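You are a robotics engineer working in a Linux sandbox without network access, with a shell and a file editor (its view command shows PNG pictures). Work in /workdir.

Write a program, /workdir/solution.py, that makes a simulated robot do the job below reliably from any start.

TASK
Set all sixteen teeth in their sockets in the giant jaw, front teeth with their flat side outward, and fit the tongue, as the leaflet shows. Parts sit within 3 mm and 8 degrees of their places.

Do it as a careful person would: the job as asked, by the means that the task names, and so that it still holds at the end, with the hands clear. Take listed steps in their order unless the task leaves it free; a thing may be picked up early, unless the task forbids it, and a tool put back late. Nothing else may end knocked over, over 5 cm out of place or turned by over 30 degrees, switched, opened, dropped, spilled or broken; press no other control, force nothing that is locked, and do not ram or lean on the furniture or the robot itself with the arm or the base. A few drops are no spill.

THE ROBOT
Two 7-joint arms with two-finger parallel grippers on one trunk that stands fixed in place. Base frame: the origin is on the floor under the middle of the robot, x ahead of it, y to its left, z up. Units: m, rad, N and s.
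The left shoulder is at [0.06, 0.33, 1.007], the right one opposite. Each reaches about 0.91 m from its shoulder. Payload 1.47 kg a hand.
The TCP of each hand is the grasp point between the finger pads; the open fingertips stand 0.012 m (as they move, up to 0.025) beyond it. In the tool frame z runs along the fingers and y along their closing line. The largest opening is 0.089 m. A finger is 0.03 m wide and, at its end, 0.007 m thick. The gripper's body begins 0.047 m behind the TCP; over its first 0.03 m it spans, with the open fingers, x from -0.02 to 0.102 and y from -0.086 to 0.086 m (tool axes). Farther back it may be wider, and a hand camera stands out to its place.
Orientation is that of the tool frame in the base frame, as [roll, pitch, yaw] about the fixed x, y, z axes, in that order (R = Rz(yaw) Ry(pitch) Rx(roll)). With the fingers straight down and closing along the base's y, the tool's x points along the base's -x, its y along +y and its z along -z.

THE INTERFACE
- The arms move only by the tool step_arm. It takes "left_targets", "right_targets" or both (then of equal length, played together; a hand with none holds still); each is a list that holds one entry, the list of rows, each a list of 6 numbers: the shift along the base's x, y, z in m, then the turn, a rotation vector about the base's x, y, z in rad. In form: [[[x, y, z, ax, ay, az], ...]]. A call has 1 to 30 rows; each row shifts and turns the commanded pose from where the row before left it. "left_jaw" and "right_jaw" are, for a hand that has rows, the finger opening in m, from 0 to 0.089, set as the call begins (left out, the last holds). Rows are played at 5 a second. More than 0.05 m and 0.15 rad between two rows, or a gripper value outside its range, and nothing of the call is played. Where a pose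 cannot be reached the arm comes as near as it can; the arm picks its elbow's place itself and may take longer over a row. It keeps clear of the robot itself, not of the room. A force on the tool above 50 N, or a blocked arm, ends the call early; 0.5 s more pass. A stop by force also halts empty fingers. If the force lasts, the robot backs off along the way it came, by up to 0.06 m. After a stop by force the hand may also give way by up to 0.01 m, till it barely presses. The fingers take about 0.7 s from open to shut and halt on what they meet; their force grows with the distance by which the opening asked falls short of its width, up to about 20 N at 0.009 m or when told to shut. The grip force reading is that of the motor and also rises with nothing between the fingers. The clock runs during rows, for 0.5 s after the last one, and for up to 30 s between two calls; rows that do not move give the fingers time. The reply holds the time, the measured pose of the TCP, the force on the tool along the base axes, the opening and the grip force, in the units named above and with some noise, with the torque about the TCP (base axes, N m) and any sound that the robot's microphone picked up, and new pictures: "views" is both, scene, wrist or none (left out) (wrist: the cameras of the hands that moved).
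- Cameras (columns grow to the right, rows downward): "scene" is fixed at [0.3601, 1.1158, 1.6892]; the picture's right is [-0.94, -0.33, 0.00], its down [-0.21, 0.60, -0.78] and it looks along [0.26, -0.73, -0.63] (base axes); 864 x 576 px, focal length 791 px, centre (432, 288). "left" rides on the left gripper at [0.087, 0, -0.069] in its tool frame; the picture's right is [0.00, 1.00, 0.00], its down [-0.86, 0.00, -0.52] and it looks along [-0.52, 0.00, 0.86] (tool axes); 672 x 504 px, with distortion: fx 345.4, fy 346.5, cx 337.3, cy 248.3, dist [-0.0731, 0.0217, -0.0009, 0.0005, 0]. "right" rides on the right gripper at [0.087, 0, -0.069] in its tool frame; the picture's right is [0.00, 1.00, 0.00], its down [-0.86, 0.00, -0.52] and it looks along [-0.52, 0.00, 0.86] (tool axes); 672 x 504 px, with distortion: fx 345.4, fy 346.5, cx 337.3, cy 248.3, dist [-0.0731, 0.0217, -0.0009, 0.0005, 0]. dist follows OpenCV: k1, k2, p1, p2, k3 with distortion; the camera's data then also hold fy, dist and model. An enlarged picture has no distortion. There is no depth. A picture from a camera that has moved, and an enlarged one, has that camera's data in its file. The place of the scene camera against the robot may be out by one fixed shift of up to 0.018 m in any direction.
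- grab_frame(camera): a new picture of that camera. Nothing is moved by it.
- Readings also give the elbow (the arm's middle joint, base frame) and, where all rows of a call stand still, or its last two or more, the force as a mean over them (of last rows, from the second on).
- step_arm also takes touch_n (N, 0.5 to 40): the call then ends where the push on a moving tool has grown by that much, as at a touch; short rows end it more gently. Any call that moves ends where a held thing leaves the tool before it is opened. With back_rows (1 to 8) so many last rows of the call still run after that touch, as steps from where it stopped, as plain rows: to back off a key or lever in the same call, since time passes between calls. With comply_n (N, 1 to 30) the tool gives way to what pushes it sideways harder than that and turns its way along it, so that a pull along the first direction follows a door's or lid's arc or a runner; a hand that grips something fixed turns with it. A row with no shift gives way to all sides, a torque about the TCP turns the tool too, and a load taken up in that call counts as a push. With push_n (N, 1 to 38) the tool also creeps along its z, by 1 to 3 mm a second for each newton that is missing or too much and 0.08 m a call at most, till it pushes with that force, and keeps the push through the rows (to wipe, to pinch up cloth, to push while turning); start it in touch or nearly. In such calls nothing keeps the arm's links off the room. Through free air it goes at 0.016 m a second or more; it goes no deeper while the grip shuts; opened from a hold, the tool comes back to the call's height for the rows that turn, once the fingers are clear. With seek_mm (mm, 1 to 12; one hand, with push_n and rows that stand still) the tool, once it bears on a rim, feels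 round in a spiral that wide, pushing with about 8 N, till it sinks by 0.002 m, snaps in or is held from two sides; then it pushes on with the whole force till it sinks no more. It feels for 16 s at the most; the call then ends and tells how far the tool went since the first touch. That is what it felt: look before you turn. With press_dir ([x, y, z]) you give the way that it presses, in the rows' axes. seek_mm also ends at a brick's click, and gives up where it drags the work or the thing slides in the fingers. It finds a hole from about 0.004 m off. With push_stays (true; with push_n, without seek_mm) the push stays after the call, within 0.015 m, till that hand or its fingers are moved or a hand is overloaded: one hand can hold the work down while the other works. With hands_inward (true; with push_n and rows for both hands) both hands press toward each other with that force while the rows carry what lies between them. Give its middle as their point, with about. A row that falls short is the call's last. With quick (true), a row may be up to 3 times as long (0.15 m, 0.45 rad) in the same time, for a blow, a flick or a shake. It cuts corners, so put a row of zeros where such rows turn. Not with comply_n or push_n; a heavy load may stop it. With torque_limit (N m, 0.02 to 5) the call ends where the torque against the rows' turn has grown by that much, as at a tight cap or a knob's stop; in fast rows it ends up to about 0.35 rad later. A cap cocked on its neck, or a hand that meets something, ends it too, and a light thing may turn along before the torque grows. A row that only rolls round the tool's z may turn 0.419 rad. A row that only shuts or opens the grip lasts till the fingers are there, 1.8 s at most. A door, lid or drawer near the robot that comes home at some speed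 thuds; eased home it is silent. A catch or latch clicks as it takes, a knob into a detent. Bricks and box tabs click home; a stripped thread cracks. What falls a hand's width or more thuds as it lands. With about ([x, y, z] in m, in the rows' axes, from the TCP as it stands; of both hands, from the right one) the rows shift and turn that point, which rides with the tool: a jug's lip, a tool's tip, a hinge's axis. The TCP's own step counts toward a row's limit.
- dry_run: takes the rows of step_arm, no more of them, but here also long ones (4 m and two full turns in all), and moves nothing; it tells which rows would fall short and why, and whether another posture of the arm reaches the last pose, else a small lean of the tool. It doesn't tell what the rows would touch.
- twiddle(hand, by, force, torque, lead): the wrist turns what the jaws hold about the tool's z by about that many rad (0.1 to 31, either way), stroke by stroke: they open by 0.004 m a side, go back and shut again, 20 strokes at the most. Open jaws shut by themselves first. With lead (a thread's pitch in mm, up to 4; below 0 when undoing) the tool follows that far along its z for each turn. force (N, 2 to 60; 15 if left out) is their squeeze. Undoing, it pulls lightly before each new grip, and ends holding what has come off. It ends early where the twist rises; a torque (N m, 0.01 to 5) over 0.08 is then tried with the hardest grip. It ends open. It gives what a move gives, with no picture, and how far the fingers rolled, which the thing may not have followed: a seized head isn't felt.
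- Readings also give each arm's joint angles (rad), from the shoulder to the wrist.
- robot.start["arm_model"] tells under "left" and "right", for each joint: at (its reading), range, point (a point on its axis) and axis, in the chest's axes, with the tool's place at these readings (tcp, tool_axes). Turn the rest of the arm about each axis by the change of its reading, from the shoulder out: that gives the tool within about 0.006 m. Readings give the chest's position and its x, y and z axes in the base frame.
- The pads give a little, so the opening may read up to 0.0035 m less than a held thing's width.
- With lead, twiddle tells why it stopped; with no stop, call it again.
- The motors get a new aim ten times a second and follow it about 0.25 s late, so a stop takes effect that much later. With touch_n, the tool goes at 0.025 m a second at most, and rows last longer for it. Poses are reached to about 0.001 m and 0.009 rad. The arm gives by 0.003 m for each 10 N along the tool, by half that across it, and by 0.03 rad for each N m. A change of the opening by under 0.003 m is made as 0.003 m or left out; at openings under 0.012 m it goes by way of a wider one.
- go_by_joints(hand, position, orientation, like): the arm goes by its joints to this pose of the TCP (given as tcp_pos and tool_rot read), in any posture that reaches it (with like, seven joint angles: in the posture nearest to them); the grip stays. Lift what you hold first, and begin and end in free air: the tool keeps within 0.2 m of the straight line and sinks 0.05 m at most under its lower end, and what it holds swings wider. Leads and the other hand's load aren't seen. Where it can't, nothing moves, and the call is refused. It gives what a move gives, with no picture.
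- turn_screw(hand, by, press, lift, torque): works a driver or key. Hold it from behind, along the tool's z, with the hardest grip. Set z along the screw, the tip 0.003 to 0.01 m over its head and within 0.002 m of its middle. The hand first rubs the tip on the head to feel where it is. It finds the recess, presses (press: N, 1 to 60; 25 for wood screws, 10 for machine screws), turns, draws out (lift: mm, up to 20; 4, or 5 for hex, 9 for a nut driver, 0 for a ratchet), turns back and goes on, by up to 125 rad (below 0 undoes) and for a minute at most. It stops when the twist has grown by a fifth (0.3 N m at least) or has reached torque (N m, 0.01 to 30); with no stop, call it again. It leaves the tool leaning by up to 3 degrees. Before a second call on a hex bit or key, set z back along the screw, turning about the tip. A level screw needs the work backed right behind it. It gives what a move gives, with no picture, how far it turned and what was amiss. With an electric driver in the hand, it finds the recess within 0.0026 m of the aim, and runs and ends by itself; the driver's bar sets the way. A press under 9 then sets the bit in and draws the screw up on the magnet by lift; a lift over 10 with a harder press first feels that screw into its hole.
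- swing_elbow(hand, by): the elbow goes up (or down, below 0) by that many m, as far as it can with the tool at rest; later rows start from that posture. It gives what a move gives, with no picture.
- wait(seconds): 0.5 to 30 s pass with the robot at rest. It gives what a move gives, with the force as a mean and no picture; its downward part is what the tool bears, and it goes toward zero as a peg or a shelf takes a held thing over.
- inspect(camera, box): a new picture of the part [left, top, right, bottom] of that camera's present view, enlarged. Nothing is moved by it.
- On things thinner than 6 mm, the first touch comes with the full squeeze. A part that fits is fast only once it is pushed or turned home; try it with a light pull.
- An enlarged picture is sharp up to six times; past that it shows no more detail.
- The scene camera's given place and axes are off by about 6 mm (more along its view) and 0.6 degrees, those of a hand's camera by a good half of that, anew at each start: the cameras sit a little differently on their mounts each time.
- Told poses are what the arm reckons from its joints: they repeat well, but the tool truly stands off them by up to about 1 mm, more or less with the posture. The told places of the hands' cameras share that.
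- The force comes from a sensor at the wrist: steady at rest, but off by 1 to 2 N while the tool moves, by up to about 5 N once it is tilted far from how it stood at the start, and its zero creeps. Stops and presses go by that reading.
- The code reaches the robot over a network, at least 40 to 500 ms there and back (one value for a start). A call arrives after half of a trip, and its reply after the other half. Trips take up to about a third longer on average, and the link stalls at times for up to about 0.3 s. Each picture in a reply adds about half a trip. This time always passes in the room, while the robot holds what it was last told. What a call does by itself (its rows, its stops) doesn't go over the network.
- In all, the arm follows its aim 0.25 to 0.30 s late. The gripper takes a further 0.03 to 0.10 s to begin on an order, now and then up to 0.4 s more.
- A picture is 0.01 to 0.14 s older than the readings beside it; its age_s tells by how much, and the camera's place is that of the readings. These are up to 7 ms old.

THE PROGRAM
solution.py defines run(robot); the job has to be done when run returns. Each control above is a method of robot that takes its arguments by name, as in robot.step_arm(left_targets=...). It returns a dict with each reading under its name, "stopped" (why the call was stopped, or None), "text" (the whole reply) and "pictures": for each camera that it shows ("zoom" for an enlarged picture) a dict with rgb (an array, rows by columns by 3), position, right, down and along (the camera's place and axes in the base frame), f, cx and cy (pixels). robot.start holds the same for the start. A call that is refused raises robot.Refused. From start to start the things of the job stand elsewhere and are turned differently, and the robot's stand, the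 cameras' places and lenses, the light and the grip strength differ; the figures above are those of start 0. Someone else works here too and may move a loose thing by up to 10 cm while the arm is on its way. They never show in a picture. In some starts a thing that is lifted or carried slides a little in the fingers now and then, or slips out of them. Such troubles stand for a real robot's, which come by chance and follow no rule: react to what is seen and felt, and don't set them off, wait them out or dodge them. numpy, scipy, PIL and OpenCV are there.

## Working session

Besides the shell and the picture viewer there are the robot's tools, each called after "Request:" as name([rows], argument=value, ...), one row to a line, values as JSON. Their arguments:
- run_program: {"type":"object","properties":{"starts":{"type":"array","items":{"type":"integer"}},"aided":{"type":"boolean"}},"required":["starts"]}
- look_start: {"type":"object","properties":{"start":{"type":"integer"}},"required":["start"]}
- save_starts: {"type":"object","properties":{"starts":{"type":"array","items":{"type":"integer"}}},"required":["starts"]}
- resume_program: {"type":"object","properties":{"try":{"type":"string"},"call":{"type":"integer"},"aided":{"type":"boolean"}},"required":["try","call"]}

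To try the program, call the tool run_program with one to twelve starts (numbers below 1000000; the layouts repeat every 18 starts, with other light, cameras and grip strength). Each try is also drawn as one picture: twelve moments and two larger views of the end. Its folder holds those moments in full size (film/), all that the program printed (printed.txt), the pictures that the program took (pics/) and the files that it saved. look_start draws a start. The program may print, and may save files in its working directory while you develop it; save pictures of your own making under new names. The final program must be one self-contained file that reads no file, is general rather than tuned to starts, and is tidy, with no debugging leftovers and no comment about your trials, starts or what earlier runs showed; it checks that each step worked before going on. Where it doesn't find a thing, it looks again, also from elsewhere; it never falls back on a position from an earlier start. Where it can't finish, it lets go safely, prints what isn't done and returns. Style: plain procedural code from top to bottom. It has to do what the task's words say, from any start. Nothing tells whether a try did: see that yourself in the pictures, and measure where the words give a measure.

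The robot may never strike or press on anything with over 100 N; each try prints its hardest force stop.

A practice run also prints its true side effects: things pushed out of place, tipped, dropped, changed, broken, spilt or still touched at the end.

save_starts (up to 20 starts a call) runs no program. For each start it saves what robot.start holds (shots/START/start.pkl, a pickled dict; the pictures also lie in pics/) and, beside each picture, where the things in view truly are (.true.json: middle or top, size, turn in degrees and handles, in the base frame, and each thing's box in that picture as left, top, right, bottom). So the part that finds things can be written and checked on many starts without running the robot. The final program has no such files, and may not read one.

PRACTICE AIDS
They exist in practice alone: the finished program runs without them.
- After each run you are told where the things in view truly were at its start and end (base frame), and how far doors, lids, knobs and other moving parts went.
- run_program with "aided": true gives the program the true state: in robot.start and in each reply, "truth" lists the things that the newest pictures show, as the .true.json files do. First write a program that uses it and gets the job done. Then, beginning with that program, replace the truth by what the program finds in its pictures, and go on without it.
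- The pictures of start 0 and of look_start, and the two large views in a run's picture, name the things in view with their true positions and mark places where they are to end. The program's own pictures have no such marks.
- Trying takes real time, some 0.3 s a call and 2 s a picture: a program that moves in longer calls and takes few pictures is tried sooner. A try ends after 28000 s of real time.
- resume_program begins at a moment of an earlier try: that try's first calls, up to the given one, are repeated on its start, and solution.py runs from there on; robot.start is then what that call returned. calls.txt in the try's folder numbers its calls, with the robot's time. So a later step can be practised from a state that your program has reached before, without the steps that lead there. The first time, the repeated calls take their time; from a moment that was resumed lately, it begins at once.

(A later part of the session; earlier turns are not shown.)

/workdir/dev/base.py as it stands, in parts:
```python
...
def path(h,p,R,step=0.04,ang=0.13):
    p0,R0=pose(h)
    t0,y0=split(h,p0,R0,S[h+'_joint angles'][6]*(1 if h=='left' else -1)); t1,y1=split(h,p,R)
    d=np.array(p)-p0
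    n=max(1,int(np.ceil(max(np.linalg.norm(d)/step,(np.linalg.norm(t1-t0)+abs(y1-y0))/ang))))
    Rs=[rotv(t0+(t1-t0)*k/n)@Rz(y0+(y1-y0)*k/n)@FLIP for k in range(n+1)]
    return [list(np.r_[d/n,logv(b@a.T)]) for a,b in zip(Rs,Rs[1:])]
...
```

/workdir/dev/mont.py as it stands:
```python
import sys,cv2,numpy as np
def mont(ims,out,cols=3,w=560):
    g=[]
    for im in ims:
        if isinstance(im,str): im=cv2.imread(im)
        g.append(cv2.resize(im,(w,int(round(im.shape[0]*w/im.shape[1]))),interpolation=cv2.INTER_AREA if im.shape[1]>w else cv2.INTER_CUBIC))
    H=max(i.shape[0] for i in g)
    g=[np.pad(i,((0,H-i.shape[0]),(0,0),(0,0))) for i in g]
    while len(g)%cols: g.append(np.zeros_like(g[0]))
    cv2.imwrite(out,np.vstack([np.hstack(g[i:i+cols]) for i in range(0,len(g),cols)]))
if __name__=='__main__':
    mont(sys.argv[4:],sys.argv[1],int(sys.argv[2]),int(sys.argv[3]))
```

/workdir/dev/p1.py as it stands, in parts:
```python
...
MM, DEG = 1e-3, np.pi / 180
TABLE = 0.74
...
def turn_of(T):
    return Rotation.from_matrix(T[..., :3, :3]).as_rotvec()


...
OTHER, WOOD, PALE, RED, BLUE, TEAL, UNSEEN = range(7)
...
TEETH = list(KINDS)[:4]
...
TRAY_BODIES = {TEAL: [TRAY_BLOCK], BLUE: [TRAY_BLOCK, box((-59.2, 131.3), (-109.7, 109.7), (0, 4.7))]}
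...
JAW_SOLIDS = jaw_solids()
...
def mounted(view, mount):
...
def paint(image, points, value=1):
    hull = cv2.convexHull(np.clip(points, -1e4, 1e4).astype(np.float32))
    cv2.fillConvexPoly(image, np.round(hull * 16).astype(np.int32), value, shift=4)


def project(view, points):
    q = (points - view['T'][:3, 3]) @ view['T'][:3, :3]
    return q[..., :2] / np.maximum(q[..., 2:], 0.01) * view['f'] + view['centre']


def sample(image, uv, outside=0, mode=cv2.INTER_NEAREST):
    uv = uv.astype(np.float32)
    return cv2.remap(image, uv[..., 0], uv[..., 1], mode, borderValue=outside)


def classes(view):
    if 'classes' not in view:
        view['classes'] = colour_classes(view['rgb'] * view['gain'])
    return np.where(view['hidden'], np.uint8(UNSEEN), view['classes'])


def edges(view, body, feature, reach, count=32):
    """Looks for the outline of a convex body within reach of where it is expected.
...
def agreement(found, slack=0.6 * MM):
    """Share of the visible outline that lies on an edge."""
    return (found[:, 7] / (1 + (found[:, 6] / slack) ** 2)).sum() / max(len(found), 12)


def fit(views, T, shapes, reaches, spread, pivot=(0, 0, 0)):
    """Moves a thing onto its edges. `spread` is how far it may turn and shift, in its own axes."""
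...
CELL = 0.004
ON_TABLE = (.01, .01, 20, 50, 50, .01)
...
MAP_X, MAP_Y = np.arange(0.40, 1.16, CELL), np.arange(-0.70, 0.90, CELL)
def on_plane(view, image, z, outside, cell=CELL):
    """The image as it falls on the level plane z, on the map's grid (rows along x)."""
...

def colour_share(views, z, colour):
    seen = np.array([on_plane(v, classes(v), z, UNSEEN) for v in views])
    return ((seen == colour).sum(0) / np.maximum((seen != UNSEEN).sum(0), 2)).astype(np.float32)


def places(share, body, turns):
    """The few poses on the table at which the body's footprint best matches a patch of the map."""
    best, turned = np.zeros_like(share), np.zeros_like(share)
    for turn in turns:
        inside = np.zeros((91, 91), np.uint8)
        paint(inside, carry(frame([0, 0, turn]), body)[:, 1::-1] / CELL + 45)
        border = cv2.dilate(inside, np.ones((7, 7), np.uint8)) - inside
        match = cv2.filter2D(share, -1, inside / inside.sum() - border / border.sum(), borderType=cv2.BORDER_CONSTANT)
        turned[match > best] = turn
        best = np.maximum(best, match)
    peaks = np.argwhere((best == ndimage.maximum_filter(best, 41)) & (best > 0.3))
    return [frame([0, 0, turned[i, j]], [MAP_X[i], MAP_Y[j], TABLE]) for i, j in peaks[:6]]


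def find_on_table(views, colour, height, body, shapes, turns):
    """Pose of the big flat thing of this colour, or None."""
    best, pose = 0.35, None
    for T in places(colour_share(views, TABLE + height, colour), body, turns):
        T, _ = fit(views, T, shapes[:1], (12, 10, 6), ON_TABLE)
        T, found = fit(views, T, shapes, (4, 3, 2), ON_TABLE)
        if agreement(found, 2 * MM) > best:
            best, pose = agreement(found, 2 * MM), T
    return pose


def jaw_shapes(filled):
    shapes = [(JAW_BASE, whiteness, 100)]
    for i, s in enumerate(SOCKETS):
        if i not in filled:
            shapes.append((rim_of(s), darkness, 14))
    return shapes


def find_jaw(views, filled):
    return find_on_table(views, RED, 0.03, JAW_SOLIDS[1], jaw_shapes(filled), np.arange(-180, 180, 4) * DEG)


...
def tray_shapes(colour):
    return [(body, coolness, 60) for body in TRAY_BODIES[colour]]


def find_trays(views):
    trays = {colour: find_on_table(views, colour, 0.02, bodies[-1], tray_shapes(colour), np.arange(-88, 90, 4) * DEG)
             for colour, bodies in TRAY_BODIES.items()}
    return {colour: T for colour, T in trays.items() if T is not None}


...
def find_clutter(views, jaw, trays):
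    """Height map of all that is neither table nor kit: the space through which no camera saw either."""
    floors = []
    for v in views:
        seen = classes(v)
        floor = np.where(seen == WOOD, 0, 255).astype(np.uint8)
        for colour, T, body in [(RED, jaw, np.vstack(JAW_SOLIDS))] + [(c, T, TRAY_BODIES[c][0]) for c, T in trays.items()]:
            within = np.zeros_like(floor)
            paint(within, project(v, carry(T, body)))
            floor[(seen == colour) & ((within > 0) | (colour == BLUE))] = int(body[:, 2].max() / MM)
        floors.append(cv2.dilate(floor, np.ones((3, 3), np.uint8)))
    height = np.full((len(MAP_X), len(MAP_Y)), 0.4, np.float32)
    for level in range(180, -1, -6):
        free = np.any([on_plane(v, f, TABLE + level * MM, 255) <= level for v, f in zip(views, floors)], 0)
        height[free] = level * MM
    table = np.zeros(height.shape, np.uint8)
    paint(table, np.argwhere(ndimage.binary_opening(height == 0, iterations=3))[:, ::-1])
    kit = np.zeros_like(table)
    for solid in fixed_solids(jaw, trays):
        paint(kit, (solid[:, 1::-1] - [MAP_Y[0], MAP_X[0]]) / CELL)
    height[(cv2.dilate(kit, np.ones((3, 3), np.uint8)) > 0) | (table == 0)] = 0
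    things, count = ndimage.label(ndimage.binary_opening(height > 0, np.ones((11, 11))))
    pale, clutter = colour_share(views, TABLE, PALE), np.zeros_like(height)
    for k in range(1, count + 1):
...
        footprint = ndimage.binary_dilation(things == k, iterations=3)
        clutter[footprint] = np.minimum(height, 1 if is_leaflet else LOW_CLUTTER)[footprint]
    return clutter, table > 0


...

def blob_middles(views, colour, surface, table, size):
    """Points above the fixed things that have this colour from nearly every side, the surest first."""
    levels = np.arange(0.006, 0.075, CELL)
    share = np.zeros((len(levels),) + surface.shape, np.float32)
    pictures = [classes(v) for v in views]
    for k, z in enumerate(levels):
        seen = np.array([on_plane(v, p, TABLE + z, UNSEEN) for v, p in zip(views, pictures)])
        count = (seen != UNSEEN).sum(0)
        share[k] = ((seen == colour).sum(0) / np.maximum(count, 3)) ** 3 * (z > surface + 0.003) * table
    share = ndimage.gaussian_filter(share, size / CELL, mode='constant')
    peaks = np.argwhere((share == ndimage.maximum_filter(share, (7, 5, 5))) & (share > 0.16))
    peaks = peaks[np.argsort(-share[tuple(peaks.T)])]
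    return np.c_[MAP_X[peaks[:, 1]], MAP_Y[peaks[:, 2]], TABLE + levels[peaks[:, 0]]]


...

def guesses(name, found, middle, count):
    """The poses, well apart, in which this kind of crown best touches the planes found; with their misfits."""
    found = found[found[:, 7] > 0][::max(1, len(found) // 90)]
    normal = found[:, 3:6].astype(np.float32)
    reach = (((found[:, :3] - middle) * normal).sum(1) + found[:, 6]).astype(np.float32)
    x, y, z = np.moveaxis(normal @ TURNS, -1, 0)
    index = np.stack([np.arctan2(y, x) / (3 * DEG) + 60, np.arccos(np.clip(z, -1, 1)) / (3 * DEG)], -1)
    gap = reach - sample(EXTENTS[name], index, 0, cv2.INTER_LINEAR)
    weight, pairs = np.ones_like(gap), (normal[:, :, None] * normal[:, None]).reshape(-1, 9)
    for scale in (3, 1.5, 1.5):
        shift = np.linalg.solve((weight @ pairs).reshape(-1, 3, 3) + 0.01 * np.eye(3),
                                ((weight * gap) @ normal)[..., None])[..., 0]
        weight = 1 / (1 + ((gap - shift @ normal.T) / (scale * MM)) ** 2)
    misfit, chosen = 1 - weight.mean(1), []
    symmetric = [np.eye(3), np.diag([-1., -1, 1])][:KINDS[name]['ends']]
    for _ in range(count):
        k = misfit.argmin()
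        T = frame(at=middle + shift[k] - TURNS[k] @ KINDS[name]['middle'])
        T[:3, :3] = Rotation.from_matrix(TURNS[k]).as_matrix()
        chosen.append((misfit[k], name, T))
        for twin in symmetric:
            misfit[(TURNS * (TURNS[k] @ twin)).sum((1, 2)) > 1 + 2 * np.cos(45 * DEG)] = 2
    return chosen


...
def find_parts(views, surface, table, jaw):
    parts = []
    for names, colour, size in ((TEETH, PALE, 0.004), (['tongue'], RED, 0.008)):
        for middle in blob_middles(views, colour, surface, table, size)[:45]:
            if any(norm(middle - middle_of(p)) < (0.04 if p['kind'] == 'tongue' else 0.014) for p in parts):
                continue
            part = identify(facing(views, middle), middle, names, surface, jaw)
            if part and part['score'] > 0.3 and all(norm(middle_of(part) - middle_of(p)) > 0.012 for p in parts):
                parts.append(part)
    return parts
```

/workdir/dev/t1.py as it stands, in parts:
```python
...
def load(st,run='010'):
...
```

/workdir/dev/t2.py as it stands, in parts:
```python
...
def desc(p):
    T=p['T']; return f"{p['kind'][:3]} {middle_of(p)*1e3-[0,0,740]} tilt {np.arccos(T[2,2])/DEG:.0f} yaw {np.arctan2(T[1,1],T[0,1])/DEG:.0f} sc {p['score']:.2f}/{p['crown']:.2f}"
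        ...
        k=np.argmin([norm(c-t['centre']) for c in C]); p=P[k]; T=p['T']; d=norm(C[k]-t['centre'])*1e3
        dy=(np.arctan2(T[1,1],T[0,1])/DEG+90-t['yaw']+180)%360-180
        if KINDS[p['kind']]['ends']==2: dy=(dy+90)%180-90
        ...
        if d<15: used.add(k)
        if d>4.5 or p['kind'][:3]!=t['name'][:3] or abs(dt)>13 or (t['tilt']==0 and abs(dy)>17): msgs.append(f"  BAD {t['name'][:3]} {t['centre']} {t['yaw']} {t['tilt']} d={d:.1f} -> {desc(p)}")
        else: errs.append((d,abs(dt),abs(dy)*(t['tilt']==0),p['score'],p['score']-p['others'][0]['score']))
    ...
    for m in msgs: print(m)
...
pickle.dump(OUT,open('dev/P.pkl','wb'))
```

View /workdir/v/a.png

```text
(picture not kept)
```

```bash
cd /workdir && python3 - <<'E'
s=open('dev/p1.py').read()
s=s.replace("is_leaflet = pale[things == k].mean() > 0.55","is_leaflet = (pale[things == k] > 0.6).sum() * CELL ** 2 > 0.018")
open('dev/p1.py','w').write(s)
t=open('dev/t2.py').read()
t=t.replace("/DEG-90-t['yaw']","/DEG+90-t['yaw']").replace("abs(dt)>8","abs(dt)>13").replace("d>3.5","d>4.5").replace("abs(dy)>10","abs(dy)>17")
t=t.replace("""    for k,p in enumerate(P):
        if k not in used: print('  extra',desc(p))""","""    ex=[p for k,p in enumerate(P) if k not in used]
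    print('   extra',[(p['kind'][:3],round(p['score'],2),int(np.arccos(p['T'][2,2])/DEG)) for p in ex if p['score']>0.48])""")
open('dev/t2.py','w').write(t)
E
cat > /tmp/a.py <<'E'
import sys; sys.path.insert(0,'/workdir/dev')
from t1 import *
W=pickle.load(open('dev/W.pkl','rb'))
ims=[]
for st in (3,13,7,0):
    V=load(st)['sweep']; J,M,TR,H,tab=W[st]
    for v in V: mounted(v,M[v['hand']])
    if st==3:
        sh=colour_share(V,TABLE+0.02,BLUE)
        for T in places(sh,TRAY_BODIES[BLUE][-1],np.arange(-88,90,4)*DEG):
            print(T[:3,3],turn_of(T)/DEG)
            T,f=fit(V,T,tray_shapes(BLUE)[:1],(12,10,6),ON_TABLE); print(T[:3,3],turn_of(T)/DEG,agreement(f,2*MM))
        continue
    for z in (0.010,0.040):
        ims.append(cv2.cvtColor((colour_share(V,TABLE+z,PALE)*255).astype(np.uint8)[150:25:-1,350:75:-1],cv2.COLOR_GRAY2BGR))
mont(ims,'v/a.png',2,825)
E
python3 /tmp/a.py
```

```text
[0.67 0.42 0.74] [0. 0. 0.]
[0.67 0.4  0.74] [ 0.   -0.    0.09] 0.2196505293659131
[0.68 0.42 0.74] [0. 0. 0.]
[0.67 0.41 0.74] [ 0.   -0.    0.09] 0.22280967202931196
```

View /workdir/v/a.png

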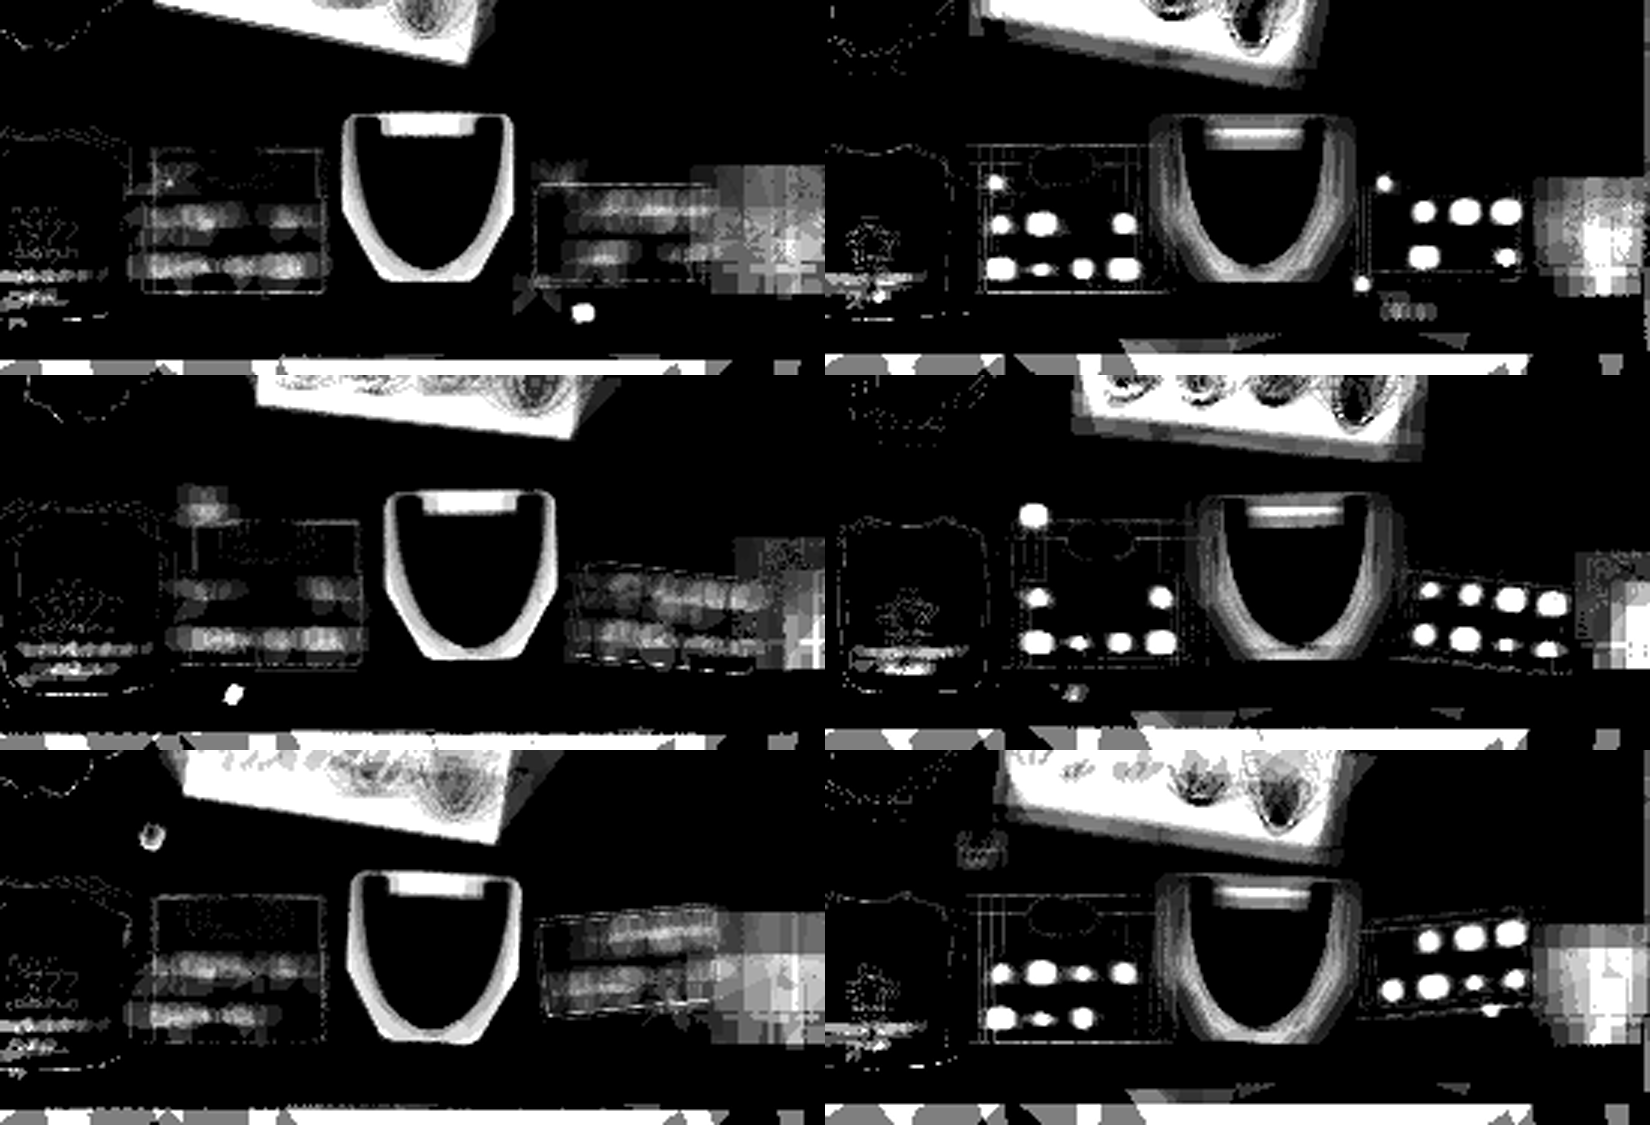

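```bash
cd /workdir && cat > /tmp/a.py <<'E'
import sys; sys.path.insert(0,'/workdir/dev')
from t1 import *
W=pickle.load(open('dev/W.pkl','rb'))
V=load(3)['sweep']; J,M,TR,H,tab=W[3]
for v in V: mounted(v,M[v['hand']])
pal=np.array([(0,0,0),(60,120,170),(255,255,255),(120,100,255),(255,80,0),(150,160,0),(90,0,90)],np.uint8)
ims=[cv2.cvtColor((colour_share(V,TABLE+0.02,BLUE)*255).astype(np.uint8)[130:30:-1,340:207:-1],cv2.COLOR_GRAY2BGR)]
for k in (3,5,7): ims+=[pal[classes(V[k])]]
mont(ims,'v/a.png',4,400)
print(V[5]['gain'],V[4]['gain'])
E
python3 /tmp/a.py
```

```text
[1.04 1.   0.92] [1.   1.   0.96]
```

View /workdir/v/a.png

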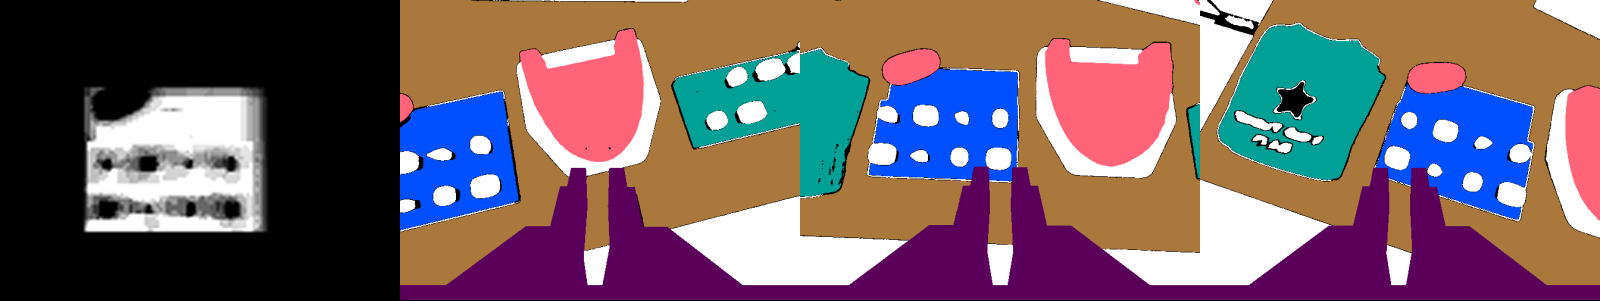

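```bash
cd /workdir && python3 - <<'E'
s=open('dev/p1.py').read()
a=s.index("def colour_share("); b=s.index("def places(")
s=s[:a]+'''def colour_share(views, z, colour, covers=()):
    """For each cell of the map, the share of views that see this colour there, not counting what covers it."""
    seen = np.array([on_plane(v, classes(v), z, UNSEEN) for v in views])
    counted = ~np.isin(seen, (UNSEEN,) + covers)
    return ((seen == colour).sum(0) / np.maximum(counted.sum(0), 2)).astype(np.float32)


'''+s[b:]
s=s.replace("def find_on_table(views, colour, height, body, shapes, turns):\n    \"\"\"Pose of the big flat thing of this colour, or None.\"\"\"","def find_on_table(views, share, body, shapes, turns):\n    \"\"\"Pose of a big flat thing, from a map of its colour, or None.\"\"\"")
s=s.replace("places(colour_share(views, TABLE + height, colour), body, turns)","places(share, body, turns)")
s=s.replace("    return find_on_table(views, RED, 0.03, JAW_SOLIDS[1], jaw_shapes(filled), np.arange(-180, 180, 4) * DEG)","    gum = colour_share(views, TABLE + 0.025, RED)\n    return find_on_table(views, gum, JAW_SOLIDS[1], jaw_shapes(filled), np.arange(-180, 180, 4) * DEG)")
s=s.replace("""    trays = {colour: find_on_table(views, colour, 0.02, bodies[-1], tray_shapes(colour), np.arange(-88, 90, 4) * DEG)
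             for colour, bodies in TRAY_BODIES.items()}""","""    trays = {colour: find_on_table(views, colour_share(views, TABLE + 0.003, colour, (PALE, RED, OTHER)) ** 3,
                                   bodies[-1], tray_shapes(colour), np.arange(-88, 90, 4) * DEG)
             for colour, bodies in TRAY_BODIES.items()}""")
a=s.index("def blob_middles("); b=s.index("def guesses(")
s=s[:a]+'''def patches(view, colour, size):
    """Rates each pixel: 255 on a patch of the colour no larger than a part, 128 on larger ones, 1 elsewhere."""
    seen = classes(view)
    mask = cv2.morphologyEx((seen == colour).astype(np.uint8), cv2.MORPH_OPEN, np.ones((3, 3), np.uint8))
    rating = 1 + 127 * mask
    for contour in cv2.findContours(mask, cv2.RETR_EXTERNAL, cv2.CHAIN_APPROX_SIMPLE)[0]:
        if max(cv2.minAreaRect(contour)[1]) < size * view['f'] / max(view['T'][2, 3] - TABLE - 0.05, 0.1):
            paint(rating, contour[:, 0], 255)
    return np.where(seen == UNSEEN, np.uint8(0), rating)


def blob_middles(views, colour, surface, table, size):
    """Points above the fixed things that lie on such a patch from nearly every side, the surest first."""
    levels = np.arange(0.005, 0.075, CELL)
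    share = np.zeros((len(levels),) + surface.shape, np.float32)
    ratings = [patches(v, colour, size) for v in views]
    for k, z in enumerate(levels):
        rated = np.array([on_plane(v, r, TABLE + z, 0) for v, r in zip(views, ratings)])
        share[k] = (rated.sum(0) / 255 / np.maximum((rated > 0).sum(0), 3)) ** 3 * (z > surface + 0.003) * table
    share = ndimage.gaussian_filter(share, size / 16 / CELL, mode='constant')
    peaks = np.argwhere((share == ndimage.maximum_filter(share, (7, 5, 5))) & (share > 0.13))
    peaks = peaks[np.argsort(-share[tuple(peaks.T)])]
    return np.c_[MAP_X[peaks[:, 1]], MAP_Y[peaks[:, 2]], TABLE + levels[peaks[:, 0]]]


def blob_edges(view, middle, colour, feature, radius):
    """Edges of the patch of colour round a point, without any model of its shape."""
    angle = np.arange(32) * np.pi / 16
    ways = np.c_[np.cos(angle), np.sin(angle)] @ view['T'][:3, :2].T
    spokes = middle + ways[:, None] * np.linspace(0, radius, 60)[:, None]
    seen = sample(classes(view), project(view, spokes), UNSEEN)
    begin = (seen == colour).argmax(1)
    end = ((seen != colour) & (np.arange(60) > begin[:, None])).argmax(1)
    clear = (begin < 35) & (end > begin + 3) & (seen[np.arange(32), end] != UNSEEN)
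    return edges(view, spokes[clear, end[clear]], feature, 1.5 * MM, 20) if clear.sum() >= 10 else np.zeros((0, 8))


'''+s[b:]
s=s.replace("((TEETH, PALE, 0.004), (['tongue'], RED, 0.008))","((TEETH, PALE, 0.06), (['tongue'], RED, 0.125))")
s=s.replace("part['score'] > 0.3 and","part['score'] > 0.45 and")
s=s.replace("""    for _ in range(count):
        k = misfit.argmin()""","""    for _ in range(count):
        k = misfit.argmin()""")
open('dev/p1.py','w').write(s)
E
python3 dev/t1.py; echo; time python3 dev/t2.py | sed 's/  */ /g' | cut -c1-200 | head -70
```

```text
0 2; 1 2; 3 2; 4 2; 5 2; 7 2; 9 2; 10 2; 13 2; 14 2; 15 2; 17 2; 
0 17 7.7s mean [1.1 2.36 1.51 0.88] max [1.7 3.76 4.87] minscore 0.76
 extra [('mol', np.float64(0.85), 11), ('ton', np.float64(0.79), 2)]
1 18 7.0s mean [1.19 1.85 1.06 0.97] max [2.06 5.54 7.3 ] minscore 0.86
 extra [('mol', np.float64(0.84), 4), ('ton', np.float64(0.79), 1)]
3 17 6.8s mean [1.36 3.43 1.87 0.88] max [ 2.47 8.66 11.2 ] minscore 0.78
 extra [('mol', np.float64(0.76), 4), ('ton', np.float64(0.77), 4)]
4 17 6.2s mean [1.29 2.38 1.18 0.93] max [1.68 6.96 2.73] minscore 0.83
 BAD inc [0.598, 0.524, 0.746] 68.0 83 d=8.7 -> inc [591.96 535.26 7.94] tilt 119 yaw 33 sc 0.86/0.80
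 extra [('mol', np.float64(0.93), 3), ('ton', np.float64(0.7), 1)]
5 17 6.6s mean [1.22 2.42 1.49 0.84] max [1.78 5.02 6.36] minscore 0.75
 BAD mol [0.644, 0.303, 0.769] -90.0 0 d=2.9 -> mol [643.51 302.92 43.01] tilt 13 yaw 178 sc 0.78/0.68
 extra [('mol', np.float64(0.82), 5), ('ton', np.float64(0.77), 1)]
7 17 6.1s mean [1.34 1.92 1.68 0.92] max [1.89 5.09 5.28] minscore 0.80
 extra [('mol', np.float64(0.91), 1), ('ton', np.float64(0.76), 1)]
9 17 5.6s mean [1.42 3.31 2.23 0.9 ] max [2.36 7.02 9.62] minscore 0.83
 extra [('mol', np.float64(0.88), 11), ('ton', np.float64(0.72), 1)]
10 17 4.8s mean [1.32 2.81 2.76 0.81] max [ 2.55 6.65 10.69] minscore 0.70
 BAD inc [0.704, 0.358, 0.772] -90.0 0 d=1.8 -> inc [700.04 358.51 44.87] tilt 12 yaw 14 sc 0.75/0.63
 extra [('ton', np.float64(0.7), 3)]
13 17 4.2s mean [1.28 2.14 0.77 0.91] max [2.28 8.19 5.21] minscore 0.80
 extra [('mol', np.float64(0.9), 3), ('ton', np.float64(0.75), 1)]
14 17 4.5s mean [2.25 3.8 1.87 0.81] max [ 4.41 12.49 4.11] minscore 0.66
 BAD can [0.66, -0.307, 0.774] -90.0 0 d=2.4 -> can [ 659.56 -308.09 49.16] tilt 2 yaw -163 sc 0.79/0.70
 extra [('mol', np.float64(0.7), 7), ('ton', np.float64(0.76), 1)]
15 17 4.3s mean [1.11 2.69 1.27 0.89] max [2.18 9.29 4.24] minscore 0.84
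 extra [('mol', np.float64(0.9), 0), ('ton', np.float64(0.69), 176)]
17 17 5.1s mean [1.09 1.93 1.24 0.92] max [1.73 5.28 5.36] minscore 0.84
 extra [('mol', np.float64(0.89), 1), ('ton', np.float64(0.74), 178)]
real	1m11.134s
user	2m3.506s
sys	0m0.296s
```

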